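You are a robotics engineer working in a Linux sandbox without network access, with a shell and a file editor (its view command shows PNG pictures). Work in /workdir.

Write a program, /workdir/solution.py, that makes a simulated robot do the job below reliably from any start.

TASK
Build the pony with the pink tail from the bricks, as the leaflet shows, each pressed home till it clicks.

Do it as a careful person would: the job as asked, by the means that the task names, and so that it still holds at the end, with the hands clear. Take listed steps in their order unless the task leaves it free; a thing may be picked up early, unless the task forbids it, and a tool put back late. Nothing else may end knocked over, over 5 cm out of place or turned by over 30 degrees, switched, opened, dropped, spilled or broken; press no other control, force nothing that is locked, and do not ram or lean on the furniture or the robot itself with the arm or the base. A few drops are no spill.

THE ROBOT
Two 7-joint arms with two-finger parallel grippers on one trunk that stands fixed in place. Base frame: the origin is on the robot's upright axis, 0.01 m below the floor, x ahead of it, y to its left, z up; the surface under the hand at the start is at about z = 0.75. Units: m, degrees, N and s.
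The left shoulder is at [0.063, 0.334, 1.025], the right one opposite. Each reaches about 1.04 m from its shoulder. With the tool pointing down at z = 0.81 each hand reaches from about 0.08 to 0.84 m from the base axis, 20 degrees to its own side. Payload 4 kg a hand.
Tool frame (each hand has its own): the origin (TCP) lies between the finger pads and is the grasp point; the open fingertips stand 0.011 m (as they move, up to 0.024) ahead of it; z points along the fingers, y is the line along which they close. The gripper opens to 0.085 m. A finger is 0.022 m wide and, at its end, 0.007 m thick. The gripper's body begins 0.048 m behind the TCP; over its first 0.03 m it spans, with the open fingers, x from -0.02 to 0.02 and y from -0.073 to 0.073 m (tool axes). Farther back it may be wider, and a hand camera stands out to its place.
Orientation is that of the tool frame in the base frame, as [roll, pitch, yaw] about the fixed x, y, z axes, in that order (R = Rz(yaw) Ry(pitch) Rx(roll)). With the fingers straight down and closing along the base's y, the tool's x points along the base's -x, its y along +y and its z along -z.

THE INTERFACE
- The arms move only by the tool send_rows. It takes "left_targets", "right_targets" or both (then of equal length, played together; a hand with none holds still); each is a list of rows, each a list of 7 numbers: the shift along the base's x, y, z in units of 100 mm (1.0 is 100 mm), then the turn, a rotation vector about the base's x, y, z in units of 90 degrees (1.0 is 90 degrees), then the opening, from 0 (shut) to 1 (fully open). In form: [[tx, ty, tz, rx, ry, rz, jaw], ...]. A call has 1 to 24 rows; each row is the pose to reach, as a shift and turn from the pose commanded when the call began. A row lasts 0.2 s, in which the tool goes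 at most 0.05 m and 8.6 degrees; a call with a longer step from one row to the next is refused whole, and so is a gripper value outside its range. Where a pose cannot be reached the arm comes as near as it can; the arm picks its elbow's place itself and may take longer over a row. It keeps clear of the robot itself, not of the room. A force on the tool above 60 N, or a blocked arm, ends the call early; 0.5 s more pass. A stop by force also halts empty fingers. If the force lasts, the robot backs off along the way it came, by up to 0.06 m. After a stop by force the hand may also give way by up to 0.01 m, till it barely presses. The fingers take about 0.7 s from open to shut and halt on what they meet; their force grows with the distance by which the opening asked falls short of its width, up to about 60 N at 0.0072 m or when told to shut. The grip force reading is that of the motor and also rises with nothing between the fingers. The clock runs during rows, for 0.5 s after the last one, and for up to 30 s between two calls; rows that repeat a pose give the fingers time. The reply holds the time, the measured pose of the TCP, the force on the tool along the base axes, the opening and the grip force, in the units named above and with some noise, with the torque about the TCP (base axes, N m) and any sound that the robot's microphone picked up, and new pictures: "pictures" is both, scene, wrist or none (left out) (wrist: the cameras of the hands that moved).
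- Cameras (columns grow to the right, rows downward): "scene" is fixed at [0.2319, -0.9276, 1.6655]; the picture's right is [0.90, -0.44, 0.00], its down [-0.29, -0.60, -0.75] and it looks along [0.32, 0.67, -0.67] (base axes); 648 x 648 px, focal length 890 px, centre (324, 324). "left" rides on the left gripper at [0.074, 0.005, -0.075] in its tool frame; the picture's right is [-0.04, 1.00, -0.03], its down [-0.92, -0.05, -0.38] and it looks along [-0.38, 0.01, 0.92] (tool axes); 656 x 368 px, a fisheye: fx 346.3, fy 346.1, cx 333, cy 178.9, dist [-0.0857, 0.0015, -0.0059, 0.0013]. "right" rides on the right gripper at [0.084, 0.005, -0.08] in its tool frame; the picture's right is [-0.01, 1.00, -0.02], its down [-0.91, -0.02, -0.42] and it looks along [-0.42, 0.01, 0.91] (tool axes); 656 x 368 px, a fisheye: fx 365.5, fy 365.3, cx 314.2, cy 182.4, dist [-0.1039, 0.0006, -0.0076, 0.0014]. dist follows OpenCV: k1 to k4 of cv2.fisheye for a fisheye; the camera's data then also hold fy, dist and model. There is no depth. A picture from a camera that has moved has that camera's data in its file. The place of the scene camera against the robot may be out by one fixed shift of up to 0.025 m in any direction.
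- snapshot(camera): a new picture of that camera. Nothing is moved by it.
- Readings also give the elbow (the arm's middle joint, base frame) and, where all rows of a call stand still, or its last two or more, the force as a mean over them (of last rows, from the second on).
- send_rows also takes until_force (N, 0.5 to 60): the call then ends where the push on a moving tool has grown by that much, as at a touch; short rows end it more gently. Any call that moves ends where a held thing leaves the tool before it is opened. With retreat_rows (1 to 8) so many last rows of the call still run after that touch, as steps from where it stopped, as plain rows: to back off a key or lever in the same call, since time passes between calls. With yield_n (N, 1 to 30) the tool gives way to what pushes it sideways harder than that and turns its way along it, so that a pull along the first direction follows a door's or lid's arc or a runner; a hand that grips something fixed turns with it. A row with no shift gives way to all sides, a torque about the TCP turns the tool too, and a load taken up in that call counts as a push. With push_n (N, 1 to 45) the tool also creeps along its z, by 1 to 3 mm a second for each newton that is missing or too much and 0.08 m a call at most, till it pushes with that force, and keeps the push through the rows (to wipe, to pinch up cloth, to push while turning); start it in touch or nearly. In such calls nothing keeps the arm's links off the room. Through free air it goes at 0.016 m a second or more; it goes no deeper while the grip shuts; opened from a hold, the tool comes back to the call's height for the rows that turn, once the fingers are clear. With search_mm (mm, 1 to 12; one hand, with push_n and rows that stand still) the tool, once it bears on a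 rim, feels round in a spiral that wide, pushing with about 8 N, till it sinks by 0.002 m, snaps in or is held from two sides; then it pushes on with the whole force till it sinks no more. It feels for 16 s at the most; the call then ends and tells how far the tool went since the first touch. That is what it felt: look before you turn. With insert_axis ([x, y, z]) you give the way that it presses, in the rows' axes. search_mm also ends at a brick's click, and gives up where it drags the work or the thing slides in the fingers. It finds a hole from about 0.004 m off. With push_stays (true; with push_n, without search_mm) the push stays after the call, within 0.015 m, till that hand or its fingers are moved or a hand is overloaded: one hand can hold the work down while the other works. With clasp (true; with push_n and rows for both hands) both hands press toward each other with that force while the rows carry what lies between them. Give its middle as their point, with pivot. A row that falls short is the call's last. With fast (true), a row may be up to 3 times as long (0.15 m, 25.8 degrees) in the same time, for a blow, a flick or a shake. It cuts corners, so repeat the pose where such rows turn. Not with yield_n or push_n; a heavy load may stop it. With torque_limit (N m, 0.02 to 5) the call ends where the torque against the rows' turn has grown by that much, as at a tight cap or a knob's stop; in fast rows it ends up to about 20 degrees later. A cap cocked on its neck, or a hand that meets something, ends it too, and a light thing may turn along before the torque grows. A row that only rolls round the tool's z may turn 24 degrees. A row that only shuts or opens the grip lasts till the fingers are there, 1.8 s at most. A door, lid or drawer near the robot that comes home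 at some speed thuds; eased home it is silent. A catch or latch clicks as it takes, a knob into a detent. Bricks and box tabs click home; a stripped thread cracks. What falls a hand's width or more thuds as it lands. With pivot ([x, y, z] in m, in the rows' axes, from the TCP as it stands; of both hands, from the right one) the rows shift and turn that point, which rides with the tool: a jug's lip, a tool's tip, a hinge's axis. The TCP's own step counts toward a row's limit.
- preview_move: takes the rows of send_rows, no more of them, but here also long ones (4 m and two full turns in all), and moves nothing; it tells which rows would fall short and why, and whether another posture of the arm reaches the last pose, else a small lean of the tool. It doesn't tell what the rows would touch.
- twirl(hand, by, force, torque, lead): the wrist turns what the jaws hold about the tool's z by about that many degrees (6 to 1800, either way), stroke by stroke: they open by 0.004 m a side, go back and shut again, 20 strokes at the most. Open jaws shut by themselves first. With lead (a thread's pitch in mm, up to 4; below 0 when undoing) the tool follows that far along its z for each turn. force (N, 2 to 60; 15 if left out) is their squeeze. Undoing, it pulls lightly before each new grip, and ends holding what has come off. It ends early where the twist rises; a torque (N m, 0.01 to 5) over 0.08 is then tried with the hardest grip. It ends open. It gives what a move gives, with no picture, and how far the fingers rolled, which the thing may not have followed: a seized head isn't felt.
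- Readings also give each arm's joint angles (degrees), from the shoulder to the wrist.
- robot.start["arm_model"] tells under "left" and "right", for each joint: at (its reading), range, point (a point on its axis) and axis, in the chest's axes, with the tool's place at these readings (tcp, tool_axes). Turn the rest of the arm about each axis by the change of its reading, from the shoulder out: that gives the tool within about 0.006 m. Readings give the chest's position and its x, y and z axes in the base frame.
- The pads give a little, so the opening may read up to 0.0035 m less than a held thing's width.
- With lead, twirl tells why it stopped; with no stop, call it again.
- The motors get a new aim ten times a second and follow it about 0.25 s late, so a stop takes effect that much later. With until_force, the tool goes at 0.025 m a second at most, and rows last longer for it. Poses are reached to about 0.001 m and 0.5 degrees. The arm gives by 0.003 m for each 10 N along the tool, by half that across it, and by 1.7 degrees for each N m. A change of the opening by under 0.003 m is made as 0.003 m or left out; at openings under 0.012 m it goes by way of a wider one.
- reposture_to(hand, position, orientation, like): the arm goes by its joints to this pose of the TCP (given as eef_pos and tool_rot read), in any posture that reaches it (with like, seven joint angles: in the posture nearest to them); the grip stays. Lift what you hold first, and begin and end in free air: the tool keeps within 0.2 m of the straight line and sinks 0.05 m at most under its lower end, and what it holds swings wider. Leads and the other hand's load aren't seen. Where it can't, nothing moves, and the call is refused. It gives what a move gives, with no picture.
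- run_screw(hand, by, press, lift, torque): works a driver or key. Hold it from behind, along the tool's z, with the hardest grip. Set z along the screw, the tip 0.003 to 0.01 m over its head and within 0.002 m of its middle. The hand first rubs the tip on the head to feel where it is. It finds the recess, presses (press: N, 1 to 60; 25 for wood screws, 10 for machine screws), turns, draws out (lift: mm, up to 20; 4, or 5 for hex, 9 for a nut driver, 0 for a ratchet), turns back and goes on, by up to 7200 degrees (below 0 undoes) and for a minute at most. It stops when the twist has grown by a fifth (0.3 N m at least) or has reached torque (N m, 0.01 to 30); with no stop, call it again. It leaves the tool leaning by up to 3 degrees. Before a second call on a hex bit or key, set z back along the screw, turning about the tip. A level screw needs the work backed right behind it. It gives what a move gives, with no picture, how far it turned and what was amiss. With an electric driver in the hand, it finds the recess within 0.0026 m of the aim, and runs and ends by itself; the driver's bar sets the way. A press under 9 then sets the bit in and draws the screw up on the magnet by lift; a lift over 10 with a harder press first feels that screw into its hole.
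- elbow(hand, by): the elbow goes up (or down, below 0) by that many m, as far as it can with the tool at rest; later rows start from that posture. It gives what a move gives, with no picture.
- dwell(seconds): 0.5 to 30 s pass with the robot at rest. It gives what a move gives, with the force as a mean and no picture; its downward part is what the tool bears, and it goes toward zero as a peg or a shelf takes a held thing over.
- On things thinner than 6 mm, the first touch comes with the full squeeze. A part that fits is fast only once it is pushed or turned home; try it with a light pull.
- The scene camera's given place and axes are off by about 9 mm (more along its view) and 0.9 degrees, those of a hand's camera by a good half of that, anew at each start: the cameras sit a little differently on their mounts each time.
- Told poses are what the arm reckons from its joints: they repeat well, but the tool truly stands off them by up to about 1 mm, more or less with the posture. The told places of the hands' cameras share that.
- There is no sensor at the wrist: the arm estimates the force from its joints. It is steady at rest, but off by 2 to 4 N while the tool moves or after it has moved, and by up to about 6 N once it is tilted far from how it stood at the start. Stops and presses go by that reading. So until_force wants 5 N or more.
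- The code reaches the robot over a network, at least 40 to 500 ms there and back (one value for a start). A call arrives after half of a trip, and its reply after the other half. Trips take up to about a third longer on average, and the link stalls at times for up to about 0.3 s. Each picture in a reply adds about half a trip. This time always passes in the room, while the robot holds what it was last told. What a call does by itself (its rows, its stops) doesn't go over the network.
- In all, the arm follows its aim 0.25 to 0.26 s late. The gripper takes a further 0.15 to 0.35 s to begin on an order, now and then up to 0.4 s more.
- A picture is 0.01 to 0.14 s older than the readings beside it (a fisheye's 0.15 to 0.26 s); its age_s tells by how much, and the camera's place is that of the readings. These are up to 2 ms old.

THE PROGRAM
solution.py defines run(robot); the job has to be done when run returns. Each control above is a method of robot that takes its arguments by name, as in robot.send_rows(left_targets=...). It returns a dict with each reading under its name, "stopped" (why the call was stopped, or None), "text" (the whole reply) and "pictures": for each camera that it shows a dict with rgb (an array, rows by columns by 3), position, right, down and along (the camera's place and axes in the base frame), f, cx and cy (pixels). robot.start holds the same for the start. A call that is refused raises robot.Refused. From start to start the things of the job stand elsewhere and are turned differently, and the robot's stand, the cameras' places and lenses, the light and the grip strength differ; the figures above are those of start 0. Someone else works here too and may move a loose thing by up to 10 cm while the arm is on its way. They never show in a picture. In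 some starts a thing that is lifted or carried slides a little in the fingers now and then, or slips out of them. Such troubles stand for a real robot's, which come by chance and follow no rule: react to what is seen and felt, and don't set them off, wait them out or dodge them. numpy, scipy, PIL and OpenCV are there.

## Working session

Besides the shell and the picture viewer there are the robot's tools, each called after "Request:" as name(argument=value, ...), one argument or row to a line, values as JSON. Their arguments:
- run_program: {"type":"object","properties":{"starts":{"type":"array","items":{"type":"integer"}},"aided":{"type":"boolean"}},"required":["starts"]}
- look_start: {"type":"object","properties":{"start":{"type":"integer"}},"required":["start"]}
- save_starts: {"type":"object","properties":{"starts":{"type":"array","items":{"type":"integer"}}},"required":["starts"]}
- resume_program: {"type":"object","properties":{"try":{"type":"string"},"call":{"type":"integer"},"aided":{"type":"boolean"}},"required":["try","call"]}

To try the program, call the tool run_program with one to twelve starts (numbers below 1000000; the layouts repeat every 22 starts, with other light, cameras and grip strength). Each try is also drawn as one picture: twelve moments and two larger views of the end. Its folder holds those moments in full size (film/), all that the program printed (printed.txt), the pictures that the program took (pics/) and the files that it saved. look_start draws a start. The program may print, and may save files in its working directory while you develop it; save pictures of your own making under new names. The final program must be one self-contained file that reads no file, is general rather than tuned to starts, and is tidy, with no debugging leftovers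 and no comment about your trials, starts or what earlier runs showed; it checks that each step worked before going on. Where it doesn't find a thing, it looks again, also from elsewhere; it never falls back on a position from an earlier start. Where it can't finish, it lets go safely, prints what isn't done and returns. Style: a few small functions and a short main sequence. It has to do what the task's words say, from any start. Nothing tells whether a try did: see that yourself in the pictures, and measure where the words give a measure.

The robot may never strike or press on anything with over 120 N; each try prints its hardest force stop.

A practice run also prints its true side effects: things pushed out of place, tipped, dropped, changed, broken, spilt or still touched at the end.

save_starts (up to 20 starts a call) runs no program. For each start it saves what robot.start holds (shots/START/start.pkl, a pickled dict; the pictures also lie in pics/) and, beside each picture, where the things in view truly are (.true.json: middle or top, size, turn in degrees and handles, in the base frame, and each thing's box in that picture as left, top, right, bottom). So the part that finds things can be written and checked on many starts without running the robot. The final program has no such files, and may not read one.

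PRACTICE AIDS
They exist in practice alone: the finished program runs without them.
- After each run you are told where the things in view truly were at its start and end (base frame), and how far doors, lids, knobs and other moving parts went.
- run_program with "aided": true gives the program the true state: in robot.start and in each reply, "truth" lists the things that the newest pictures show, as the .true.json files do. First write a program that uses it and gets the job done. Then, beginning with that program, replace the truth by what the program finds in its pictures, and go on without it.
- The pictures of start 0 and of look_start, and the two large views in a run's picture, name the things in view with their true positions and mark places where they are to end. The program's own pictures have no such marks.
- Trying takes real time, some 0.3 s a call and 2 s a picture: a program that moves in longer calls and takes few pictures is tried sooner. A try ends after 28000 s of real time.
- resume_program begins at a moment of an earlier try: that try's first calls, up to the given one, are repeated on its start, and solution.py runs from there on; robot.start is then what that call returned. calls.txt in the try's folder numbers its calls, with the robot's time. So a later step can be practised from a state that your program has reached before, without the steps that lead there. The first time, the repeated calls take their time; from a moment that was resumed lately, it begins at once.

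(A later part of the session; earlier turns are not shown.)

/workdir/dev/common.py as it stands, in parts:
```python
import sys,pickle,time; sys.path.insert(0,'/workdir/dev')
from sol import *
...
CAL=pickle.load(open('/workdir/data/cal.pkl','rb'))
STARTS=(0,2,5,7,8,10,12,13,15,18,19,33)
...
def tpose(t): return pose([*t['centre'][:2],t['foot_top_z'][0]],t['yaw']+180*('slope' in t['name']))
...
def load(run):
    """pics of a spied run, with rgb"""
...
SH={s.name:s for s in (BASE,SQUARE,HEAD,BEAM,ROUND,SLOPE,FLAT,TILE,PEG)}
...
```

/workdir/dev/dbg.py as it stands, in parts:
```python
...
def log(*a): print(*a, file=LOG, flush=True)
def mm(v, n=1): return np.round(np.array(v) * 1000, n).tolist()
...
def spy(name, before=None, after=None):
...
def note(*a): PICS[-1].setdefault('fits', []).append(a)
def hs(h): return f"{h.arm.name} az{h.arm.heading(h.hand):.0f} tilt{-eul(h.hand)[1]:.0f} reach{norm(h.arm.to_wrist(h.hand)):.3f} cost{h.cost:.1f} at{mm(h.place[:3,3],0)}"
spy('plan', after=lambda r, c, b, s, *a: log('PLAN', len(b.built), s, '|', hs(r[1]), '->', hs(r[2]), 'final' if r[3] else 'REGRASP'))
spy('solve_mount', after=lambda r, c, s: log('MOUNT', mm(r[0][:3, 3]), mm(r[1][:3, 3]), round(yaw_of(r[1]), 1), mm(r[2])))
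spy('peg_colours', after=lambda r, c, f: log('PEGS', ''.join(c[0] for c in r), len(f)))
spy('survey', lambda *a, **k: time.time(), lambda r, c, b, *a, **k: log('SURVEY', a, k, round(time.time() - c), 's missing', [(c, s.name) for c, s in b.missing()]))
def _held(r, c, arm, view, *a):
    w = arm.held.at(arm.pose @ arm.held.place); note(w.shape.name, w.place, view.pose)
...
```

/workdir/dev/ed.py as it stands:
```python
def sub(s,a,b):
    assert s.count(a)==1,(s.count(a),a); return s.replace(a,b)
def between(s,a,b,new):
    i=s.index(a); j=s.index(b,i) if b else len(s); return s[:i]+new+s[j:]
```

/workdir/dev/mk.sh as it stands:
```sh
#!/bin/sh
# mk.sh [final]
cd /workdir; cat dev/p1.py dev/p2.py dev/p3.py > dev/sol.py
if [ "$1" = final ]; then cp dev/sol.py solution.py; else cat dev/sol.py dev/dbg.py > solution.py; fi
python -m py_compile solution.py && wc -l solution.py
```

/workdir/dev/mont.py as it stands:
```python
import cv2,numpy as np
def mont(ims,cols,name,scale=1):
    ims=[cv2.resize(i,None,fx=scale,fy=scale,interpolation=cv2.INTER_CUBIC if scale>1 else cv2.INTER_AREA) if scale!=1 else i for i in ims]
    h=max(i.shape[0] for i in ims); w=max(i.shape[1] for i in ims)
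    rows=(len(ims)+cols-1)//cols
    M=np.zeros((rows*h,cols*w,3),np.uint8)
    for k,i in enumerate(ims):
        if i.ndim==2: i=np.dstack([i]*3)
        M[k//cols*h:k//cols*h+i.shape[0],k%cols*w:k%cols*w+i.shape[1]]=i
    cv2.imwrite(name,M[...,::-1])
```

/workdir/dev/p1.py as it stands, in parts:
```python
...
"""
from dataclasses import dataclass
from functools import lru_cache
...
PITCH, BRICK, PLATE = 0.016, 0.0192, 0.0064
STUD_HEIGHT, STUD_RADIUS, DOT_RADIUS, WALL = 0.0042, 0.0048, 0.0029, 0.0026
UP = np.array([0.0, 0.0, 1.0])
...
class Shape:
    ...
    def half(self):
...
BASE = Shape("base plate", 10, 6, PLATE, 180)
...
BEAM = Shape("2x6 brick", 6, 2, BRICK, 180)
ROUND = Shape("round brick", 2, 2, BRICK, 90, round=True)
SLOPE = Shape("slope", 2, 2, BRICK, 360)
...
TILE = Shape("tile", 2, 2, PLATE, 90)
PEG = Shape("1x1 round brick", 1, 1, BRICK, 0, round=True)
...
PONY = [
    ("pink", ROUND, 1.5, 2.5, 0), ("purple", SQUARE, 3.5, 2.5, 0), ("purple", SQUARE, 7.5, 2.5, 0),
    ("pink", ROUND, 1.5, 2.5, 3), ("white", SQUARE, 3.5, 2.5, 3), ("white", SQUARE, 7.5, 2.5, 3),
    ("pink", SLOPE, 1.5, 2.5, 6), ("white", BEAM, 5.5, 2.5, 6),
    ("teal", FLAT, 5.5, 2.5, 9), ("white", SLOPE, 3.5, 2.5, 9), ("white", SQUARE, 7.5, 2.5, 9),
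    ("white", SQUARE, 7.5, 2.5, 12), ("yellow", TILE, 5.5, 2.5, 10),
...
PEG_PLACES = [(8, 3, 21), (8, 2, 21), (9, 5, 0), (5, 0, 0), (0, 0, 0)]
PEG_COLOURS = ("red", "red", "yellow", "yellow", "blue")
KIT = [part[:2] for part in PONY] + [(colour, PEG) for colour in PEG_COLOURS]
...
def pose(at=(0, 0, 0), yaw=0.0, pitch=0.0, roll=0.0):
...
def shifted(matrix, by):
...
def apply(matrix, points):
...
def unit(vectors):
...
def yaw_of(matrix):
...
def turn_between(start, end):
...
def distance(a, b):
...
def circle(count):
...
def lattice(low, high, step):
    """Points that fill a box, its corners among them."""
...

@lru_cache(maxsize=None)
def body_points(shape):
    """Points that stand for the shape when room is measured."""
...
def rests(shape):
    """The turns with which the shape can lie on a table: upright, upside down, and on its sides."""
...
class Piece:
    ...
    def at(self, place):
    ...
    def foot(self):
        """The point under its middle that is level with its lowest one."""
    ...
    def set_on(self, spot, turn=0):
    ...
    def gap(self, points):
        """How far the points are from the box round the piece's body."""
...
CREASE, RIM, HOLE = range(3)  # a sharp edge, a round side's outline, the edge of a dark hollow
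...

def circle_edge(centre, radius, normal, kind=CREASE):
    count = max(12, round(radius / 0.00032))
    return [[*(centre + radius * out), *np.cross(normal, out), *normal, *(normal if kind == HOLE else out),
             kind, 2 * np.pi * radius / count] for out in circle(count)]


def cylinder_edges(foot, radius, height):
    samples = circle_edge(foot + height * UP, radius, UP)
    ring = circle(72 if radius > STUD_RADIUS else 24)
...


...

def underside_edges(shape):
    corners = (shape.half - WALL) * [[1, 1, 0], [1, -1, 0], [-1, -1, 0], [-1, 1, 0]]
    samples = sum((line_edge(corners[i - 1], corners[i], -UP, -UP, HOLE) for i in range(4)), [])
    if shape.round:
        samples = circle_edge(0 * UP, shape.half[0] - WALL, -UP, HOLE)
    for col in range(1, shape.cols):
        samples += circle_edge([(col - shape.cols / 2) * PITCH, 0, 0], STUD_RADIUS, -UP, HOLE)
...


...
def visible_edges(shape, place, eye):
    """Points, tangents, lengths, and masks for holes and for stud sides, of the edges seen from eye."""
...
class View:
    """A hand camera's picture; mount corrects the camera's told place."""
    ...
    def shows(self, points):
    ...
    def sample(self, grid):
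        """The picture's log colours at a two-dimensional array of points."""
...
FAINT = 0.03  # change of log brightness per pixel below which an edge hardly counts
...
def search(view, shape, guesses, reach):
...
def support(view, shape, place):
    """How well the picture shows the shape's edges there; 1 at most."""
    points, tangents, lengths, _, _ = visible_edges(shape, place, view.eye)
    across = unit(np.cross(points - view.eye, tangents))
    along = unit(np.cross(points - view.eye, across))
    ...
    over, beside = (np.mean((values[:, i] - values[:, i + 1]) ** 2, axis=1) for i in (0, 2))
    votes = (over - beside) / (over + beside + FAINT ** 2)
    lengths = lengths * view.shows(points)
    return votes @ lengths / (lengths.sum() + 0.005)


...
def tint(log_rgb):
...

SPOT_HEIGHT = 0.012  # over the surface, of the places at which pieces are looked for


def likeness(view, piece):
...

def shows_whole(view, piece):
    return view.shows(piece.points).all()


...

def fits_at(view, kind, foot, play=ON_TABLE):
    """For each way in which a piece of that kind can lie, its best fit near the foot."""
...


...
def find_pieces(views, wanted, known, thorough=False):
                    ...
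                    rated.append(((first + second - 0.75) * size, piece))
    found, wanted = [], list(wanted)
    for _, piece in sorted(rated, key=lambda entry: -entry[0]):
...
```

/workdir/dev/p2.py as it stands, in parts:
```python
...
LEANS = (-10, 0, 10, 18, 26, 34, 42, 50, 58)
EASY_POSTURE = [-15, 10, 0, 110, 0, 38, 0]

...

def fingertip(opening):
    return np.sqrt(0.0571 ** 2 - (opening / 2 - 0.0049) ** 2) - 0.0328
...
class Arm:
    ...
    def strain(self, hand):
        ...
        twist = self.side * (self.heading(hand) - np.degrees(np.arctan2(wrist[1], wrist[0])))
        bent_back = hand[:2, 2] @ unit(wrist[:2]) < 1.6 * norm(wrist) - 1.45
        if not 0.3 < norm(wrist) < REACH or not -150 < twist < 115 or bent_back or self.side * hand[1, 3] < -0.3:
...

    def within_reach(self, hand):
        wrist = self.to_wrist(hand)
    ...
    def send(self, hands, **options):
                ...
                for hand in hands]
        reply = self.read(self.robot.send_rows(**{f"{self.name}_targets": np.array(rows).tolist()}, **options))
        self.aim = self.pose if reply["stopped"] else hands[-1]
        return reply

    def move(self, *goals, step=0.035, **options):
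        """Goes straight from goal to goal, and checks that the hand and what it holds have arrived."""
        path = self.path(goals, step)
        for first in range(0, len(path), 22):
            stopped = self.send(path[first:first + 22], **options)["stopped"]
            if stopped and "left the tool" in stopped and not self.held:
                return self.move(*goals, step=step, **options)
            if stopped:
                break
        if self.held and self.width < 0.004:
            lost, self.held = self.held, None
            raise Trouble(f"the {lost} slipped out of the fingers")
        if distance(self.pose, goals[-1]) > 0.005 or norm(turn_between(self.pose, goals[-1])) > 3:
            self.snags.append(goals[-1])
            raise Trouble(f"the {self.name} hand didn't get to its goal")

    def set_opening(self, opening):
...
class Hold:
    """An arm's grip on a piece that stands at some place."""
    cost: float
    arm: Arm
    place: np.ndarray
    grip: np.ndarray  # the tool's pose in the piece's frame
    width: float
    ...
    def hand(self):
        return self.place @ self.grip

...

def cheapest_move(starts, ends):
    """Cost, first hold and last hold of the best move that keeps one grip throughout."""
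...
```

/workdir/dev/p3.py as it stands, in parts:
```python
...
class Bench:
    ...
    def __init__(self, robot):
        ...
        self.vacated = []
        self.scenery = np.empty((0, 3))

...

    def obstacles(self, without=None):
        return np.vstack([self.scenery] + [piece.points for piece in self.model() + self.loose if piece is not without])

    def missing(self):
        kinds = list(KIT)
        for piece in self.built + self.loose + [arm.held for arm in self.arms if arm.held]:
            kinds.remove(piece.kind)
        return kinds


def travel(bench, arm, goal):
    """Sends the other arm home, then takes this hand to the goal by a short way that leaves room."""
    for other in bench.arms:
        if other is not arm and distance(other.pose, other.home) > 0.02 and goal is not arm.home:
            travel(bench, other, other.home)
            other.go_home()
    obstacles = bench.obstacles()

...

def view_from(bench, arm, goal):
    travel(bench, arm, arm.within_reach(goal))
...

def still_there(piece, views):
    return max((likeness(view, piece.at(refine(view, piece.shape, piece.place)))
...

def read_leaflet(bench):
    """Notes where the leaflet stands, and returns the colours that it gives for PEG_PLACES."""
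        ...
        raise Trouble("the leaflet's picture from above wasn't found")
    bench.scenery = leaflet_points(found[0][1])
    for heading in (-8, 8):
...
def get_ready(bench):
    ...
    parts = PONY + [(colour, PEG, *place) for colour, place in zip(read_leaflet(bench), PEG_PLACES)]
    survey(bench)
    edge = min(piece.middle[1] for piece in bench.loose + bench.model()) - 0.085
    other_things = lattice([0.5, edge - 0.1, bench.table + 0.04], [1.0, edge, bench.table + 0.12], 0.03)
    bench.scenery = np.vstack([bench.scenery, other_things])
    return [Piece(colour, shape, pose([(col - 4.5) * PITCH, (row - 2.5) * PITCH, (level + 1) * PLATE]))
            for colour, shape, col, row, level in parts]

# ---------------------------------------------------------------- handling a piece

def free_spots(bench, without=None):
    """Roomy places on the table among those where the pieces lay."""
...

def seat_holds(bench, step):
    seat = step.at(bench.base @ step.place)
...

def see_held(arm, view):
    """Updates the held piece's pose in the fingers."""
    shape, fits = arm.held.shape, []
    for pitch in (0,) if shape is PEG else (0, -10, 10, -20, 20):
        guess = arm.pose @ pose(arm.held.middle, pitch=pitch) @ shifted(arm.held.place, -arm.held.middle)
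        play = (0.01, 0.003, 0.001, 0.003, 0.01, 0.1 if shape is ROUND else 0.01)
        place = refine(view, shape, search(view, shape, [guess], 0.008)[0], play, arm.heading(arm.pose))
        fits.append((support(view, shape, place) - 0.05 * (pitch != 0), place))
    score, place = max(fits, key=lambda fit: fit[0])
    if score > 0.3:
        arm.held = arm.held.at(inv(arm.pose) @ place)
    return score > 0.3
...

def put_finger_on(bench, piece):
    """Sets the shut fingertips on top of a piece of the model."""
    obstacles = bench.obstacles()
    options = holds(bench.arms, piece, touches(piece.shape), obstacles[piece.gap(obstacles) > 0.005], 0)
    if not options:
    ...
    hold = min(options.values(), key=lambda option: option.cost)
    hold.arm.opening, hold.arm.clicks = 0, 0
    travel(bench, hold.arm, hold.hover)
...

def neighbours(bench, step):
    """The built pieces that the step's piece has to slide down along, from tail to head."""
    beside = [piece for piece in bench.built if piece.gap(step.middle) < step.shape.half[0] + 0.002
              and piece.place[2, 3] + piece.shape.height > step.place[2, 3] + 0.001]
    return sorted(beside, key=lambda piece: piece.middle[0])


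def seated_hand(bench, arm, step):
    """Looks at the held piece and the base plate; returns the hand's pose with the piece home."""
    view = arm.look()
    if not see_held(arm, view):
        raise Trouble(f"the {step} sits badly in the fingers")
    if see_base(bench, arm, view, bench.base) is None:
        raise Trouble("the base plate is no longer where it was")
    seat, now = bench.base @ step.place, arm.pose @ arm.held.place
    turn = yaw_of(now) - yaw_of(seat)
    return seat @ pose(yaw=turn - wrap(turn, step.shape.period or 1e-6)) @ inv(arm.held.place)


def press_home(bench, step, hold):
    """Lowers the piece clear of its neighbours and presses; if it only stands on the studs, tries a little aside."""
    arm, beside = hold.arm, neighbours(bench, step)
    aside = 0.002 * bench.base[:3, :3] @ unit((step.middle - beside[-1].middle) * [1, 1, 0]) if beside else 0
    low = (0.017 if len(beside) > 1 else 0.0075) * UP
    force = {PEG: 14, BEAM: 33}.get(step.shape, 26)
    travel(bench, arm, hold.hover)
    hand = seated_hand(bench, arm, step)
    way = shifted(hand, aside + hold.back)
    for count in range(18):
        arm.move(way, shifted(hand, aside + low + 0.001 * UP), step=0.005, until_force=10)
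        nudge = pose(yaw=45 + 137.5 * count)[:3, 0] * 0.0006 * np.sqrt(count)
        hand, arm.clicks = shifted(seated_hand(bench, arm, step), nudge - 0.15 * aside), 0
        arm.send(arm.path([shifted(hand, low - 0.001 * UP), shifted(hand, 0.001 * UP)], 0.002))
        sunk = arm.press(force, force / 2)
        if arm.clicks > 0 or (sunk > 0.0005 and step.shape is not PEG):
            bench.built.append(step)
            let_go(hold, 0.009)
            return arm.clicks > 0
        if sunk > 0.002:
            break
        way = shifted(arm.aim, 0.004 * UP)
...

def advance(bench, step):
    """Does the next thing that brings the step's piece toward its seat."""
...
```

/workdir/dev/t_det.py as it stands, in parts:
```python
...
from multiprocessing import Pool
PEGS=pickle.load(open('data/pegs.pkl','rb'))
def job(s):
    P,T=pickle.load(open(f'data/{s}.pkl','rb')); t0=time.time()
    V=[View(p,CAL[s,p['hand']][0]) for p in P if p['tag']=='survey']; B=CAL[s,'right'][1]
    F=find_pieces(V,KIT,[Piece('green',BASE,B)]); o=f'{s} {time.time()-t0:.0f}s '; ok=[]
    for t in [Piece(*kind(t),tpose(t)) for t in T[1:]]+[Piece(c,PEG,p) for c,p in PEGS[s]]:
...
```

```bash
cd /workdir && cat > /tmp/e.py <<'EOF'
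import sys; sys.path.insert(0,'/workdir/dev')
from ed import *
s=open('dev/p1.py').read()
s=sub(s,'''    points, tangents, lengths, _, _ = visible_edges(shape, place, view.eye)
    across''','''    points, tangents, lengths, holes, _ = visible_edges(shape, place, view.eye)
    across''')
s=sub(s,'''    votes = (over - beside) / (over + beside + FAINT ** 2)
''','''    darker_outside = np.mean(values[:, 0] - values[:, 1], axis=1) < 0
    votes = (over - beside) / (over + beside + FAINT ** 2) * ~(holes & darker_outside)
''')
open('dev/p1.py','w').write(s)
EOF
cat > dev/v.py <<'EOF'
from common import *
for r in ('020_start11','020_start20','020_start21','020_start23','020_start25','020_start27','016_start12'):
    M=load(r); t=[t for p in M[:30] for t in p['truth'] or [] if 'tile' in t['name']][0]; pt=tpose(t)[:3,3]
    vs=sorted((v for v in (View(p,p['mount']) for p in M[15:27]) if v.shows(pt+circle(8)*0.03).all()),key=lambda v:norm(v.eye-pt))[:4]
    print(r,[[round(float(likeness(v,f)),2) for f in fits_at(v,('yellow',TILE),pt)][:2] for v in vs])
EOF
python dev/v.py; python /tmp/e.py && dev/mk.sh && python dev/v.py && python dev/t_fall.py | head -7
```

```text
020_start11 [[0.82, 0.71], [0.82, 0.68], [0.82, 0.75], [0.84, 0.74]]
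020_start20 [[0.74, 0.51], [0.74, 0.54], [0.75, 0.58], [-0.72, -0.82]]
020_start21 [[0.81, 0.63], [0.81, 0.63], [0.77, 0.62], [0.77, 0.52]]
020_start23 [[0.83, 0.69], [0.83, 0.68], [0.31, 0.1], [0.81, 0.63]]
020_start25 [[0.79, 0.64], [0.81, 0.67], [0.72, 0.51], [0.57, 0.35]]
020_start27 [[0.84, 0.76], [0.76, 0.51], [0.82, 0.76], [-0.63, -0.72]]
016_start12 [[0.82, 0.65], [0.81, 0.64], [0.8, 0.68], [0.85, 0.74]]
1322 solution.py
020_start11 [[0.82, 0.71], [0.82, 0.68], [0.82, 0.74], [0.84, 0.73]]
020_start20 [[0.74, 0.51], [0.74, 0.55], [0.75, 0.59], [-0.72, -0.83]]
020_start21 [[0.81, 0.64], [0.81, 0.63], [0.77, 0.63], [0.77, 0.52]]
020_start23 [[0.83, 0.69], [0.83, 0.68], [0.31, 0.09], [0.81, 0.61]]
020_start25 [[0.79, 0.64], [0.81, 0.66], [0.72, 0.5], [0.57, 0.35]]
020_start27 [[0.84, 0.75], [0.76, 0.51], [0.82, 0.76], [-0.63, -0.72]]
016_start12 [[0.82, 0.65], [0.81, 0.64], [0.8, 0.68], [0.85, 0.73]]Traceback (most recent call last):
  File "/workdir/dev/t_fall.py", line 7, in <module>
    t=time.time(); F=list(fits_at(v,k,pt,FALLEN)); L=[likeness(v,f) for f in F]; o+=f' {np.round(L,2)} {time.time()-t:.1f}s'
                                         ^^^^^^
NameError: name 'FALLEN' is not defined
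```

```bash
cd /workdir && cat > /tmp/e.py <<'EOF'
import sys; sys.path.insert(0,'/workdir/dev')
from ed import *
s=open('dev/p1.py').read()
s=sub(s,'''    points, tangents, lengths, holes, _ = visible_edges(shape, place, view.eye)
    across''','''    points, tangents, lengths, _, _ = visible_edges(shape, place, view.eye)
    across''')
s=sub(s,'''    darker_outside = np.mean(values[:, 0] - values[:, 1], axis=1) < 0
    votes = (over - beside) / (over + beside + FAINT ** 2) * ~(holes & darker_outside)
''','''    votes = (over - beside) / (over + beside + FAINT ** 2)
''')
s=between(s,'def circle_edge','def cylinder_edges','''def circle_edge(centre, radius, normal, kind=CREASE):
    """Likewise for a circle; with a negative radius, the hollow lies outside it."""
    count = max(12, round(abs(radius) / 0.00032))
    return [[*(centre + radius * out), *np.cross(normal, out), *normal, *(normal if kind == HOLE else out),
             kind, 2 * np.pi * abs(radius) / count] for out in circle(count)]


''')
s=between(s,'def underside_edges','@lru_cache(maxsize=None)\ndef edge_model','''def underside_edges(shape):
    rings = list(product((np.arange(1, shape.cols) - shape.cols / 2) * PITCH, (STUD_RADIUS, -TUBE_RADIUS)))
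    return sum((circle_edge([x, 0, 0], radius, -UP, HOLE) for x, radius in rings or [(0, STUD_RADIUS)]), [])


''')
s=sub(s,'DOT_RADIUS, WALL = 0.0042, 0.0048, 0.0029, 0.0026','DOT_RADIUS, TUBE_RADIUS = 0.0042, 0.0048, 0.0029, 0.0068')
s=sub(s,'def shows_whole','''def merit(view, piece):
    """Like likeness, but favours the piece that explains more edges."""
    return (likeness(view, piece) - 0.35) * visible_edges(piece.shape, piece.place, view.eye)[2].sum()


def shows_whole''')
s=between(s,'def fits_at','    found, wanted = [], list(wanted)','''def fit_at(view, piece, foot, play=ON_TABLE):
    """The best fit near the foot for a piece that lies on the same face as this one."""
    shape = piece.shape
    yaws = range(0, (shape.period or 1) if abs(piece.place[2, 2]) > 0.9 else 360, 6 if shape is BEAM else 15)
    return piece.at(fit(view, shape, [piece.set_on(foot, yaw).place for yaw in yaws], max(shape.half[0], 0.012), play))


def sightings(pairs, kind, turns, play):
    """Pairs of a view and a piece of that kind that it may show, for pairs of a view and a spot."""
    for view, spot in pairs:
        if np.median(colour_doubts(tint(view.sample(spot - 0.004 * UP + circle(8)[None] * 0.005)))[kind[0]]) < 0.15:
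            yield from ((view, fit_at(view, Piece(*kind, turn), spot - SPOT_HEIGHT * UP, play)) for turn in turns)


def best_sighting(views, piece):
    """The view that bears the piece out best, and the piece as fitted to it; None if no view shows its place."""
    pairs = [(view, piece.at(refine(view, piece.shape, piece.place))) for view in views if shows_whole(view, piece)]
    return max(pairs, key=lambda pair: likeness(*pair), default=None)


def find_pieces(views, wanted, known, effort):
    """Those of the wanted kinds of pieces on which two pictures agree, clear of the known pieces."""
    rated, least = [], 0.3 if effort == ANYWHERE else 0.46
    pairs = nearest_pairs(spots_on_table(views, known))
    for kind in dict.fromkeys(wanted):
        turns = [pose()] if effort == UPRIGHT else rests(kind[1])
        perches = nearest_pairs(spots_on_pieces(views, known, kind[0])) if effort == ANYWHERE else []
        for view, piece in [*sightings(pairs, kind, turns, ON_TABLE), *sightings(perches, kind, turns, ANYHOW)]:
            if shows_whole(view, piece) and likeness(view, piece) > least:
                second = best_sighting([other for other in views if other is not view], piece)
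                if second and likeness(*second) > least - 0.1:
                    rated.append((merit(view, piece) + merit(*second), piece))
''')
s=sub(s,'''at which pieces are looked for
''','''at which pieces are looked for
UPRIGHT, FALLEN, ANYWHERE = range(3)  # the efforts of a search; the last takes in what lies on other pieces
''')
open('dev/p1.py','w').write(s)
s=open('dev/t_det.py').read()
s=sub(s,'BASE,B)])','BASE,B)],UPRIGHT)')
open('dev/t_det.py','w').write(s)
s=open('dev/t_fall.py').read()
s=sub(s,'list(fits_at(v,k,pt,FALLEN)); L=[likeness(v,f) for f in F]','[fit_at(v,Piece(*k,r),pt) for r in rests(k[1])]; L=[round(1000*merit(v,f)) for f in F]')
open('dev/t_fall.py','w').write(s)
EOF
python /tmp/e.py && dev/mk.sh && python dev/t_fall.py && cat > dev/t_close.py <<'EOF'
from common import *
import re
from multiprocessing import Pool
def job(d):
    r=os.path.basename(d); M={p['n']:p for p in load(r)}; L=open(d+'/log.txt').read().split('\n'); out=[]
    for i,l in enumerate(L):
        m=re.match(r'PLAN \d+ (\w+) (.*?) \|.*?at(\[.*?\])',l)
        if not m: continue
        n=int(next(x for x in L[i:] if 'pictures' in x).split()[0][1:]); p=M[n]; v=View(p,p['mount']); k=m[1],SH[m[2]]
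        z=[f[1] for q in M.values() for f in q.get('fits',[]) if f[0]=='base plate'][-1][2,3]
        F=[fit_at(v,Piece(*k,t),[*np.array(eval(m[3]))[:2]/1000,z]) for t in rests(k[1])]; me=[round(1000*merit(v,f)) for f in F]
        out.append((r,n,m[1]+' '+m[2],round(support(v,k[1],F[0].place),2),me[0],max(me[1:]),int(np.argmax(me[1:]))+1))
    return out
if __name__=='__main__':
    cv2.setNumThreads(1); R=sum(Pool(2).map(job,sorted(glob.glob('runs/016*')+glob.glob('runs/020*'))),[])
    for k in sorted({r[2] for r in R}):
        A=np.array([r[3:6] for r in R if r[2]==k]); print(k,len(A),'sup',np.percentile(A[:,0],[0,50]),'merit',np.percentile(A[:,1],[0,50]),'rival-own',np.percentile(A[:,2]-A[:,1],[50,90,100]))
    print([r for r in R if r[5]>r[4]])
EOF
time python dev/t_close.py
```

```text
1323 solution.py
white 2x2 brick  [ 53 109  18] 0.1s [ 53 116  33] 0.1s
white 2x2 brick  [ 55 122  33] 0.1s [ 58 121  47] 0.1s
white 2x3 brick  [ 56 188  36  23] 0.3s [ -5 185  40  33] 0.3s
yellow tile  [ 80 109 -62] 0.1s [ 69 101 -72] 0.1s
red 1x1 round brick  [-14  -8  36] 0.1s [-8 -3 27] 0.1s
yellow 1x1 round brick  [-4 -3 20] 0.1s [-17  -5  29] 0.1s
yellow 1x1 round brick  [-12 -10  23] 0.1s [-11 -15  17] 0.1s
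pink slope  [ 7 -7 55  9 20 19] 0.4s [-41 -10  20  -3  -2 -12] 0.4s
pink slope  [-36 -32  -6  54  26   4] 0.4s [-35 -22  10  52  36  21] 0.4s
pink round brick  [-44 -14  26  31  36] 0.3s [-48 -24  42  41  46] 0.3s
white 2x2 brick  [-63 -32   9] 0.1s [-71 -44  32] 0.1s
white 2x6 brick  [-116   45  -26   72] 1.0s [-112   16  -38  125] 1.0s
blue 1x1 round brick 18 sup [0.7   0.825] merit [36. 54.] rival-own [-11.5  -8.7  -6. ]
pink round brick 42 sup [0.62 0.78] merit [ 86.  128.5] rival-own [-109.   -93.2  -77. ]
pink slope 55 sup [0.6  0.72] merit [ 53. 102.] rival-own [-89.  -74.2 -47. ]
purple 2x2 brick 40 sup [0.64 0.8 ] merit [ 93.  149.5] rival-own [-103.   -78.8  -63. ]
red 1x1 round brick 52 sup [0.59 0.83] merit [-8. 58.] rival-own [-13.   1.   3.]
teal plate 18 sup [0.8  0.86] merit [146. 167.] rival-own [-115.5 -103.4  -94. ]
white 2x2 brick 76 sup [0.73 0.81] merit [134.  158.5] rival-own [-107.5  -95.5  -80. ]
white 2x3 brick 18 sup [0.67 0.82] merit [161. 231.] rival-own [-186.5 -154.5 -134. ]
white 2x6 brick 19 sup [0.79 0.83] merit [371. 401.] rival-own [-400.  -360.2 -348. ]
white slope 25 sup [0.65 0.75] merit [ 86. 112.] rival-own [-97.  -79.8 -55. ]
yellow 1x1 round brick 33 sup [0.72 0.82] merit [36. 55.] rival-own [-15. -11.  -9.]
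yellow tile 19 sup [0.84 0.86] merit [61. 79.] rival-own [-24.  -18.8 -16. ]
[('016_start12', 386, 'red 1x1 round brick', np.float64(0.67), 5, 6, 1), ('016_start12', 400, 'red 1x1 round brick', np.float64(0.65), 4, 5, 1), ('016_start12', 414, 'red 1x1 round brick', np.float64(0.62), -5, -2, 1), ('016_start12', 442, 'red 1x1 round brick', np.float64(0.63), -7, -5, 1), ('016_start12', 470, 'red 1x1 round brick', np.float64(0.59), -8, -5, 1), ('016_start12', 484, 'red 1x1 round brick', np.float64(0.63), -7, -6, 1), ('016_start12', 498, 'red 1x1 round brick', np.float64(0.64), -3, -1, 1)]
real	1m3.165s
user	1m55.841s
sys	0m1.034s
```

```bash
cd /workdir && cat > /tmp/e.py <<'EOF'
import sys; sys.path.insert(0,'/workdir/dev')
from ed import *
s=open('dev/p2.py').read()
s=sub(s,'EASY_POSTURE =','TIPPING_LEANS = (-30, 60)\nEASY_POSTURE =')
s=sub(s,'def fingertip(','''def tilt_of(hand):
    return np.degrees(np.arctan2(hand[2, 0], -hand[2, 2]))


def fingertip(''')
s=between(s,'        bent_back =','    def within_reach','''        outward = hand[:2, 2] @ unit(wrist[:2])
        bent_back = outward < 1.6 * norm(wrist) - 1.45
        if not 0.3 < norm(wrist) < REACH or not -150 < twist < 115 or bent_back or self.side * hand[1, 3] < -0.3:
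            return np.inf
        snags = sum(distance(hand, snag) < 0.02 and norm(turn_between(hand, snag)) < 20 for snag in self.snags)
        return (max(0, norm(wrist) - 0.64) / 0.04) ** 2 + (twist / 100) ** 4 + 30 * max(0, outward - 0.7) + 2 * snags

''')
s=between(s,'        reply = self.read(self.robot.send_rows','        if distance(self.pose, goals[-1])','''        try:
            reply = self.read(self.robot.send_rows(**{f"{self.name}_targets": np.array(rows).tolist()}, **options))
        except self.robot.Refused as refusal:
            raise Trouble(f"a move was refused ({refusal})") from None
        self.aim = self.pose if reply["stopped"] else hands[-1]
        if self.held and self.width < 0.004:
            lost, self.held = self.held, None
            raise Trouble(f"the {lost} slipped out of the fingers")
        return reply

    def move(self, *goals, step=0.035, **options):
        """Goes straight from goal to goal, and checks that the hand has arrived."""
        path = self.path(goals, step)
        for first in range(0, len(path), 22):
            stopped = self.send(path[first:first + 22], **options)["stopped"]
            if stopped and "left the tool" in stopped and not self.held:
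                return self.move(*goals, step=step, **options)
            if stopped:
                break
''')
s=between(s,'@lru_cache(maxsize=None)\ndef grips','def cheapest_move','''@lru_cache(maxsize=None)
def grips(shape, firm=False):
    """Kind, tool pose, width and cost of the grips on a shape; grips of one kind differ only by its symmetry."""
    turns = range(0, 360, 15 if shape is PEG else 180 if shape is BEAM or (shape is SLOPE and firm) else 90)
    return [((turn % (shape.period or 1), lean), *upright_grip(shape, turn, lean), 5 * (shape is SLOPE and turn % 180 > 0))
            for turn in turns for lean in LEANS]


def touches(shape):
    """Like grips, for the shut fingers' lower edge on top of the piece."""
    top = shape.height * UP + (np.mean(shape.studs, axis=0) * 0.75 + STUD_HEIGHT * UP if shape.studs else 0)
    return [("touch", tool(top, turn, lean) @ pose([PAD * np.sign(lean), 0, -fingertip(0)]), 0, 0)
            for turn in range(0, 360, 90) for lean in LEANS]


def pinch(piece, floor, heading, lean):
    """The grip and its width for a piece that lies anyhow, with the fingertips just over the floor."""
    points = apply(pose(yaw=-heading), piece.points)
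    (length, width, height), (x, y, _) = np.ptp(points, axis=0), (points.min(axis=0) + points.max(axis=0)) / 2
    ahead, _, rise = np.abs(tool([0, 0, 0], 0, lean)[:3, 0]) * PAD
    tip = [x + np.sign(lean) * (min(length / 2 + 0.002, 0.015) - ahead), y, floor + max(0.001, height / 2 - 0.016) + rise]
    return inv(piece.place) @ pose(yaw=heading) @ tool(tip, 0, lean) @ pose(-fingertip(PITCH) * UP), width


def pinches(piece, floor):
    """Like grips, for pinches from all sides; the narrow ones cost least."""
    options = [pinch(piece, floor, heading, lean) for heading in range(0, 360, 15) for lean in LEANS]
    least = min(width for _, width in options)
    return [("pinch", grip, width, 10 + 300 * (width - least)) for grip, width in options if width < 0.06]


def tipping_grips(piece, floor):
    """Like grips, for those from which the hand's swing to its other tipping lean turns the studs up most."""
    x, y, _ = min(piece.place[:3, :3].T, key=lambda axis: abs(axis[2]))
    options = []
    for heading, (lean, other) in product(np.degrees(np.arctan2(y, x)) + [0, 90, 180, 270], permutations(TIPPING_LEANS)):
        grip, width = pinch(piece, floor, heading, lean)
        if width < 0.06:
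            options.append(((tool([0, 0, 0], 0, other) @ inv(grip))[2, 2], grip, width))
    best = max(option[0] for option in options)
    return [("tip", grip, width, 0) for upright, grip, width in options if upright > best - 0.4]


def holds(arms, piece, choices, obstacles, spare=0.014, from_above=False):
    """The cheapest hold on the piece for each arm and kind of grip, with room to open the fingers by spare."""
    best = {}
    obstacles = obstacles[norm(obstacles - piece.middle, axis=1) < 0.35]
    for arm, (kind, grip, width, cost) in product(arms, choices):
        hand = piece.place @ grip
        back = 0.035 * UP if from_above else -0.065 * hand[:3, 2]
        way = [hand] + [shifted(hand, 0.01 * UP + part * back) for part in (0, 0.5, 1)]
        cost += max(map(arm.strain, way)) + ((tilt_of(hand) - 20) / 22) ** 2
        if cost < (best[arm, kind].cost if (arm, kind) in best else np.inf):
            least = min(room(spot, width + spare, obstacles) for spot in way)
            cost += 0.01 / (least + 0.0001)
            if least > 0.001 and ((arm, kind) not in best or cost < best[arm, kind].cost):
                best[arm, kind] = Hold(cost, arm, kind, piece, grip, width, 0.01 * UP + back)
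    return best


def cheapest(options):
    return min(options, key=lambda hold: hold.cost, default=None)


''')
s=sub(s,'''    """An arm's grip on a piece that stands at some place."""
    cost: float
    arm: Arm
    place: np.ndarray
''','''    """An arm's grip on a piece at some place."""
    cost: float
    arm: Arm
    kind: object
    piece: Piece
''')
s=sub(s,'return self.place @ self.grip','return self.piece.place @ self.grip')
s=sub(s,'@lru_cache(maxsize=None)\ndef hand_boxes','@lru_cache\ndef hand_boxes')
open('dev/p2.py','w').write(s)

s=open('dev/p3.py').read()
s=between(s,'    def obstacles(self','    def missing','''    def obstacles(self, without=None):
        """Points on the leaflet and on the pieces, and over the other things to the right of them all."""
        edge = min((spot[1] for spot in self.vacated + [piece.middle for piece in self.loose]), default=-1) - 0.085
        others = lattice([0.5, edge - 0.1, self.table + 0.04], [1.0, edge, self.table + 0.12], 0.03)
        pieces = [piece.points for piece in self.model() + self.loose if piece is not without]
        return np.vstack([self.leaflet, others, *pieces])

    def floor(self, piece, without):
        """The height of what the piece lies on."""
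        points = self.obstacles(without) - piece.foot
        under = points[(norm(points[:, :2], axis=1) < 0.02) & (points[:, 2] < 0.006)]
        return (under + piece.foot)[:, 2].max(initial=self.table)

    def stands(self, piece):
        return piece.place[2, 2] > 0.9995 and abs(piece.place[2, 3] - self.table) < 0.002

''')
s=s.replace('self.scenery','self.leaflet').replace('bench.scenery','bench.leaflet')
s=between(s,'def still_there','def read_leaflet','''def look_over_table(bench):
    spots = [(x, y) for y in (0.3, 0.1, -0.1, -0.3) for x in (0.52, 0.64, 0.76)[::1 if y in (0.3, -0.1) else -1]]
    return [view_from(bench, bench.arms[y < 0], tool([x, y, bench.table + 0.21], 0, 24 if x < 0.75 else 32))
            for x, y in spots]


def look_around(bench, spot):
    middle = np.clip([spot[0] - 0.04, spot[1]], [0.52, -0.4], [0.76, 0.4])
    return [view_from(bench, bench.arms[int(spot[1] < 0)], tool([x, y, bench.table + 0.21], 0, 24 if x < 0.75 else 32))
            for x, y in middle + [(-0.05, 0.06), (0.04, 0.06), (0.04, -0.06), (-0.05, -0.06)]]


def take_stock(bench, views, effort):
    """Forgets the loose pieces that the views don't bear out, and looks for the missing ones."""
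    bench.loose = [piece for piece in bench.loose if not (seen := best_sighting(views, piece)) or likeness(*seen) > 0.45]
    if bench.missing():
        bench.loose += find_pieces(views, bench.missing(), bench.model() + bench.loose, effort)


''')
s=between(s,'    survey(bench)\n    edge =','    return [Piece(colour, shape, pose([(col','    take_stock(bench, look_over_table(bench), UPRIGHT)\n')
s=between(s,'# ---------------------------------------------------------------- handling a piece','def free_spots','# ---------------------------------------------------------------- planning a move\n\n')
s=between(s,'def seat_holds','def put_finger_on','''def neighbours(bench, step):
    """The built pieces that the step's piece has to slide down along, from tail to head."""
    beside = [piece for piece in bench.built if piece.gap(step.middle) < step.shape.half[0] + 0.002
              and piece.place[2, 3] + piece.shape.height > step.place[2, 3] + 0.001]
    return sorted(beside, key=lambda piece: piece.middle[0])


def seat_holds(bench, step):
    seat = step.at(bench.base @ step.place)
    return holds(bench.arms, seat, grips(step.shape, True), bench.obstacles(), 0.008, bool(neighbours(bench, step)))


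def first_holds(bench, piece, without):
    """The holds for taking a piece that stands, or for tipping one that has fallen over."""
    if piece.place[2, 2] < 0.6:
        choices = tipping_grips(piece, bench.floor(piece, without))
    else:
        choices = grips(piece.shape) if bench.stands(piece) else []
    return holds(bench.arms, piece, choices, bench.obstacles(without))


def table_holds(bench, arm, held, width, tilt, without=None):
    """The holds that bring a piece, given in the tool frame, down on a free spot with the hand at that tilt."""
    hand, obstacles = tool([0, 0, 0], 0, tilt), bench.obstacles(without)
    piece, grip = held.at(hand @ held.place), [("down", inv(held.place), width, 0)]
    lift = max(0, piece.foot[2] - apply(hand, [[-PAD, 0, fingertip(width)], [PAD, 0, fingertip(width)]])[:, 2].min())
    return [hold for spot, yaw in product(free_spots(bench, without), range(0, 360, 30))
            for hold in holds([arm], piece.set_on(spot + lift * UP, yaw), grip, obstacles).values()]


def detours(bench, first, seats):
    """Cost, first hold and last hold of the moves that put the piece down in a handier pose."""
    tilt = sum(TIPPING_LEANS) - tilt_of(first.hand) if first.kind == "tip" else tilt_of(first.hand)
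    lasts = table_holds(bench, first.arm, first.piece.at(inv(first.grip)), first.width, tilt, first.piece)
    for last in sorted(lasts, key=lambda hold: hold.cost)[:20]:
        nexts = first_holds(bench, last.piece, first.piece)
        rest = [cheapest_move(nexts, seats)[0]] + [hold.cost for hold in nexts.values() if hold.kind == "tip"]
        yield first.cost + last.cost + 3 + min(*rest, 10 if first.kind == "tip" else 30), first, last


def plan(bench, pieces, seats):
    """The first and the last hold of the best move that brings one of the pieces to a seat, or nearer to it."""
    starts = [first_holds(bench, piece, piece) for piece in pieces]
    moves = [cheapest_move(options, seats) for options in starts]
    if all(move[0] > 12 for move in moves):
        for piece, options in zip(pieces, starts):
            options |= holds(bench.arms, piece, pinches(piece, bench.floor(piece, piece)), bench.obstacles(piece))
            for arm in bench.arms:
                first = cheapest(hold for hold in options.values() if hold.arm is arm)
                moves += detours(bench, first, seats) if first else []
    cost, first, last = min(moves, key=lambda move: move[0])
    if cost == np.inf:
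        raise Trouble(f"no hand gets at the {pieces[0]}")
    return first, last


# ---------------------------------------------------------------- handling a piece

def withdraw(hold):
    arm = hold.arm
    arm.move(shifted(arm.aim, 0.01 * UP), shifted(arm.aim, hold.back), step=0.01)


def look_closely(bench, piece, view):
    """The piece's exact pose, if it lies as it was thought to."""
    guesses = [piece.set_on(piece.foot, turn).place for turn in (0, -7, 7)]
    piece = piece.at(fit(view, piece.shape, guesses, 0.008))
    rival = max((fit_at(view, piece.at(turn), piece.foot) for turn in rests(piece.shape)), key=lambda p: merit(view, p))
    if merit(view, rival) > max(merit(view, piece), 0) + 0.01 and norm(turn_between(piece.place, rival.place)) > 10:
        bench.loose.append(rival)
        raise Trouble(f"the {piece} lies differently")
    if support(view, piece.shape, piece.place) < (0.5 if bench.stands(piece) else 0.25):
        raise Trouble(f"the {piece} is no longer where it was")
    return piece.place


def pick_up(bench, hold):
    arm, piece = hold.arm, hold.piece
    arm.opening = hold.width + 0.014
    travel(bench, arm, hold.hover)
    bench.loose.remove(piece)
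    hand = look_closely(bench, piece, arm.look()) @ hold.grip
    arm.move(shifted(hand, 0.6 * hold.back))
    arm.move(hand, step=0.005, until_force=12)
    arm.set_opening(0)
    if arm.width < 0.004 or abs(arm.width - hold.width) > (0.025 if hold.kind == "pinch" else 0.003):
        arm.set_opening(hold.width + 0.014)
        raise Trouble(f"the fingers missed the {piece}")
    arm.held = piece.at(inv(hold.grip))
    bench.vacated.append(piece.middle)
    withdraw(hold)


def let_go(hold, spare):
    hold.arm.held = None
    hold.arm.set_opening(hold.arm.width + spare)
    withdraw(hold)


def put_down(bench, hold):
    travel(bench, hold.arm, hold.hover)
    hold.arm.send(hold.arm.path([shifted(hold.hand, 0.01 * UP), hold.hand], 0.005), until_force=10)
    let_go(hold, 0.014)
    if bench.stands(hold.piece):
        bench.loose.append(hold.piece)


''')
s=between(s,'    options = holds(bench.arms, piece, touches','    hold.arm.opening, hold.arm.clicks','''    hold = cheapest(holds(bench.arms, piece, touches(piece.shape), obstacles[piece.gap(obstacles) > 0.005], 0).values())
    if not hold:
        raise Trouble(f"no finger gets at the {piece}")
''')
i=s.rindex('def neighbours'); s=s[:i]+'''def see_held(arm, view):
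    """Updates the held piece's pose in the fingers."""
    shape = arm.held.shape
    play = (0.01, 0.003, 0.001, 0.003, 0.01, 0.1 if shape is ROUND else 0.01)
    place = refine(view, shape, search(view, shape, [arm.pose @ arm.held.place], 0.008)[0], play, arm.heading(arm.pose))
    if support(view, shape, place) < 0.3:
        raise Trouble(f"the {arm.held} sits badly in the fingers")
    arm.held = arm.held.at(inv(arm.pose) @ place)


'''+s[s.index('def seated_hand'):]
s=sub(s,'''    if not see_held(arm, view):
        raise Trouble(f"the {step} sits badly in the fingers")
''','    see_held(arm, view)\n')
s=between(s,'def advance',None,'''# ---------------------------------------------------------------- the job

def advance(bench, step):
    """Does the next thing that brings the step's piece toward its seat; strays on the model are cleared first."""
    strays = [piece for piece in bench.loose if any(part.gap(piece.points).min() < 0.005 for part in bench.model())]
    pieces = strays[:1] or [piece for piece in bench.loose if piece.kind == step.kind]
    if not pieces:
        raise Trouble(f"no {step} was found")
    seats = {} if strays else seat_holds(bench, step)
    if not strays and all(hold.cost > 9 for hold in seats.values()) and bench.base[0, 3] > 0.6:
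        return draw_base_near(bench)
    first, last = plan(bench, pieces, seats)
    pick_up(bench, first)
    if last.kind == "down":
        put_down(bench, last)
    elif not press_home(bench, step, last):
        press_with_finger(bench, step)
    if first.kind == "tip":
        send_home(bench, first.arm)


def back_off(bench):
    """Draws the working hand back, sets down what it holds and sends it home; returns where it let go."""
    arm = max(bench.arms, key=lambda arm: distance(arm.pose, arm.home))
    spot, tilt = apply(arm.pose, 0.03 * UP), tilt_of(arm.aim)
    if not arm.held and arm.width > 0.004:
        arm.set_opening(max(arm.opening, min(arm.width + 0.009, FULL_OPENING)))
    arm.send(arm.path([arm.within_reach(shifted(arm.aim, 0.03 * UP - 0.02 * arm.aim[:3, 2]))], 0.01))
    if arm.held:
        find_base(bench, arm)
        hold = cheapest(table_holds(bench, arm, arm.held, arm.width, tilt))
        if not hold:
            raise Trouble(f"there is no room to put the {arm.held} down")
        put_down(bench, hold)
        spot = hold.piece.middle
    send_home(bench, arm)
    return spot


def recover(bench):
    """Backs off and looks again, first where the hand was and then, if a piece is missing, everywhere."""
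    spot = back_off(bench)
    find_base(bench, bench.arms[int(spot[1] < 0)])
    views = look_around(bench, spot)
    take_stock(bench, views, FALLEN)
    if bench.missing():
        take_stock(bench, views + look_around(bench, bench.base[:3, 3]) + look_over_table(bench), ANYWHERE)


def add(bench, step):
    upset = False
    for _ in range(16):
        try:
            if upset or step.kind in bench.missing():
                recover(bench)
            advance(bench, step)
            upset = False
        except Trouble as trouble:
            print(f"Trying again: {trouble}.")
            upset = True
        if step in bench.built:
            return
    raise Trouble(f"the {step} couldn't be put on")


def run(robot):
    bench = Bench(robot)
    try:
        for step in get_ready(bench):
            add(bench, step)
    except Trouble as trouble:
        print(f"The pony isn't finished: {trouble}. {len(KIT) - len(bench.built)} pieces are not on.")
    with suppress(Trouble):
        back_off(bench)
''')
s=sub(s,'''            travel(bench, other, other.home)
            other.go_home()
''','''            send_home(bench, other)
''')
s=sub(s,'def view_from(','''def send_home(bench, arm):
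    with suppress(Trouble):
        travel(bench, arm, arm.home)
    arm.go_home()


def view_from(''')
open('dev/p3.py','w').write(s)
s=open('dev/p1.py').read()
s=sub(s,'from dataclasses','from contextlib import suppress\nfrom dataclasses')
open('dev/p1.py','w').write(s)

s=open('dev/dbg.py').read()
s=between(s,'def hs(h)','spy(\'solve_mount\'','''def hs(h): return f"{h.arm.name} {h.kind if isinstance(h.kind, str) else ''} az{h.arm.heading(h.hand):.0f} tilt{tilt_of(h.hand):.0f} reach{norm(h.arm.to_wrist(h.hand)):.3f} cost{h.cost:.1f} at{mm(h.piece.foot,0)} up{h.piece.place[2,2]:.2f}"
spy('plan', lambda *a: time.time(), lambda r, c, b, *a: log('PLAN', len(b.built), r[0].piece, '|', hs(r[0]), '->', hs(r[1]), 'REGRASP' if r[1].kind == 'down' else 'final', round(time.time() - c), 's'))
''')
s=between(s,"spy('survey'",'def _held','''spy('find_pieces', lambda *a: time.time(), lambda r, c, v, w, k, e: log('FIND effort', e, len(v), 'views', round(time.time() - c), 's', len(r), 'of', len(w), [f"{p} {mm(p.foot, 0)} {p.place[2, :3].round(1)} {likeness(*best_sighting(v, p)):.2f}" for p in r] if e else ''))
''')
open('dev/dbg.py','w').write(s)
EOF
python /tmp/e.py && dev/mk.sh
```

```text
1421 solution.py
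```

```bash
cd /workdir && cat > /tmp/e.py <<'EOF'
import sys; sys.path.insert(0,'/workdir/dev')
from ed import *
s=open('dev/p3.py').read()
s=sub(s,'''    if not arm.held and arm.width > 0.004:
        arm.set_opening(max(arm.opening, min(arm.width + 0.009, FULL_OPENING)))''','''    if not arm.held and arm.width > arm.opening + 0.004:
        arm.set_opening(min(arm.width + 0.009, FULL_OPENING))''')
s=sub(s,'.min() < 0.005 for part','.min() < 0.008 for part')
open('dev/p3.py','w').write(s)
EOF
python /tmp/e.py && dev/mk.sh && cat > dev/mklay.py <<'EOF'
# layouts: base, pieces, leaflet corners, peg colours
from common import *
import re
L={}; PEGS=pickle.load(open('data/pegs.pkl','rb'))
for s in STARTS:
    P,T=pickle.load(open(f'data/{s}.pkl','rb')); b=tpose(T[0])
    F=[f for p in P if p['tag']=='leaf' and p['hand']=='right' for f in panels(View(p,CAL[s,'right'][0]),b[2,3])]
    L[s%22]=b,[(kind(t)[0],kind(t)[1].name,tpose(t)) for t in T[1:]]+[(c,PEG.name,p) for c,p in PEGS[s]],F[0][1],peg_colours(F)
for d in sorted(glob.glob('runs/016*')+glob.glob('runs/020*')):
    s=int(d.split('start')[1]); M=load(os.path.basename(d))[:30]; T=[]
    for p in M[:26]:
        for t in p['truth'] or []:
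            if any(w in t['name'] for w in ('brick','plate','tile')) and all(norm(np.subtract(t['centre'],u['centre']))>0.01 for u in T): T.append(t)
    b=[tpose(t) for t in T if 'base' in t['name']][0]; pegs=[]
    for m in re.finditer(r'PLAN (\d+) (\w+) 1x1.*?at(\[.*?\])',open(d+'/log.txt').read()):
        if m[1] not in [p[3] for p in pegs]: pegs.append((m[2],PEG.name,pose([*np.array(eval(m[3]))[:2]/1000,b[2,3]]),m[1]))
    F=[f for p in M[12:17] for f in panels(View(p,p['mount']),b[2,3])]
    if len(pegs)==5 and len(T)==16: L[s%22]=b,[(kind(t)[0],kind(t)[1].name,tpose(t)) for t in T if 'base' not in t['name']]+[p[:3] for p in pegs],F[0][1],peg_colours(F)
    elif s==17: L[17]=b,[(kind(t)[0],kind(t)[1].name,tpose(t)) for t in T if 'base' not in t['name']]+[(c,PEG.name,pose([0.55,0.2+0.05*i,b[2,3]])) for i,c in enumerate(PEG_COLOURS)],F[0][1],peg_colours(F)
print({k:len(v[1]) for k,v in sorted(L.items())}); pickle.dump(L,open('data/layouts.pkl','wb'))
print('gaps to base',[round(1000*min(Piece('',BASE,v[0]).gap(Piece(c,SH[n],p).points).min() for c,n,p in v[1])) for v in L.values()])
EOF
python dev/mklay.py && cat > dev/t_plan.py <<'EOF'
from common import *
from multiprocessing import Pool
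class R: start=pickle.load(open('shots/0/start.pkl','rb'))
L=pickle.load(open('data/layouts.pkl','rb')); FALL=float(sys.argv[1])
def job(s):
    base,P,corners,cols=L[s]; b=Bench(R); b.base=base; t0=time.time(); rng=np.random.default_rng(s)
    b.loose=[Piece(c,SH[n],p).set_on([*p[:2,3],b.table]) for c,n,p in P]; b.leaflet=leaflet_points(corners); o=[]
    for i,(c,sh,col,row,lev) in enumerate(PONY+[(c,PEG,*p) for c,p in zip(cols,PEG_PLACES)]):
        st=Piece(c,sh,pose([(col - 4.5) * PITCH, (row - 2.5) * PITCH, (lev + 1) * PLATE])); w=''
        mine=[p for p in b.loose if p.kind==st.kind]
        if not mine: b.built.append(st); continue
        if rng.random()<FALL:
            p=mine[0]; b.loose.remove(p); b.vacated.append(p.middle); k=rng.integers(1,len(rests(sh)))
            while True:
                at=p.middle+(b.base[:3,3]-p.middle)*rng.random()+rng.normal(0,0.04,3); q=p.at(rests(sh)[k]).set_on([*at[:2],b.table],rng.uniform(0,360))
                if q.gap(b.obstacles()).min()>0.001 and at[0]>0.49 and norm((b.leaflet-at)[:,:2],axis=1).min()>0.02: break
            b.loose.append(q); mine=[q]; w=f'<{sh.name[:3]}{k}>'
        for _ in range(9):
            seats=seat_holds(b,st)
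            if all(h.cost>9 for h in seats.values()):
                w+='D'; b.base=b.base@pose([0,-0.012,0],-10); continue
            try: f,l=plan(b,mine,seats)
            except Trouble: w+='FAIL'+str([(p.middle[:2].round(2).tolist(),round(yaw_of(p.place))) for p in mine]); break
            b.loose.remove(f.piece); mine.remove(f.piece); b.vacated.append(f.piece.middle); fin=l.kind!='down'
            w+=f"{f.arm.name[0]}{f.kind[0].upper() if isinstance(f.kind,str) else ''}{tilt_of(f.hand):.0f}"+(f":{f.cost+l.cost:.0f}" if fin else '>')
            if fin: break
            q=l.piece
            if q.place[2,2]>0.6: q=q.at(pose(yaw=yaw_of(q.place)))
            q=q.set_on([*l.piece.middle[:2],b.table]); b.loose.append(q); mine.append(q)
        else: w+='LOOP'
        b.built.append(st)
        if ('<' in w if FALL else ('P' in w or 'FAIL' in w or w.count('>')>1 or ('>' in w and sh is not SLOPE) or f.cost+l.cost>12)): o.append(f'{i}:{w}')
    return f'{s} {time.time()-t0:.0f}s '+' '.join(o)
if __name__=='__main__': print('\n'.join(Pool(2).map(job,sorted(L))))
EOF
time python dev/t_plan.py 0
```

```text
1421 solution.py
{0: 20, 1: 20, 2: 20, 3: 20, 4: 20, 5: 20, 6: 20, 7: 19, 8: 20, 9: 20, 10: 20, 11: 20, 12: 20, 13: 20, 14: 20, 15: 20, 16: 20, 17: 20, 18: 20, 19: 20, 20: 20, 21: 20}
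gaps to base [17, 26, 43, 17, 38, 24, 35, 27, 20, 33, 33, 36, 26, 25, 31, 46, 22, 17, 15, 22, 28, 16]
0 5s 
1 6s 
2 4s 
3 4s 
4 3s 
5 4s 
6 4s 
7 3s 
8 4s 
9 6s 
10 9s 
11 9s 
12 8s 
13 4s 
14 3s 
15 5s 
16 6s 
17 11s 2:lP50>l34:3 17:l18>r34:8
18 5s 
19 8s 
20 8s 
21 5s 
real	1m4.070s
user	1m58.920s
sys	0m4.115s
```

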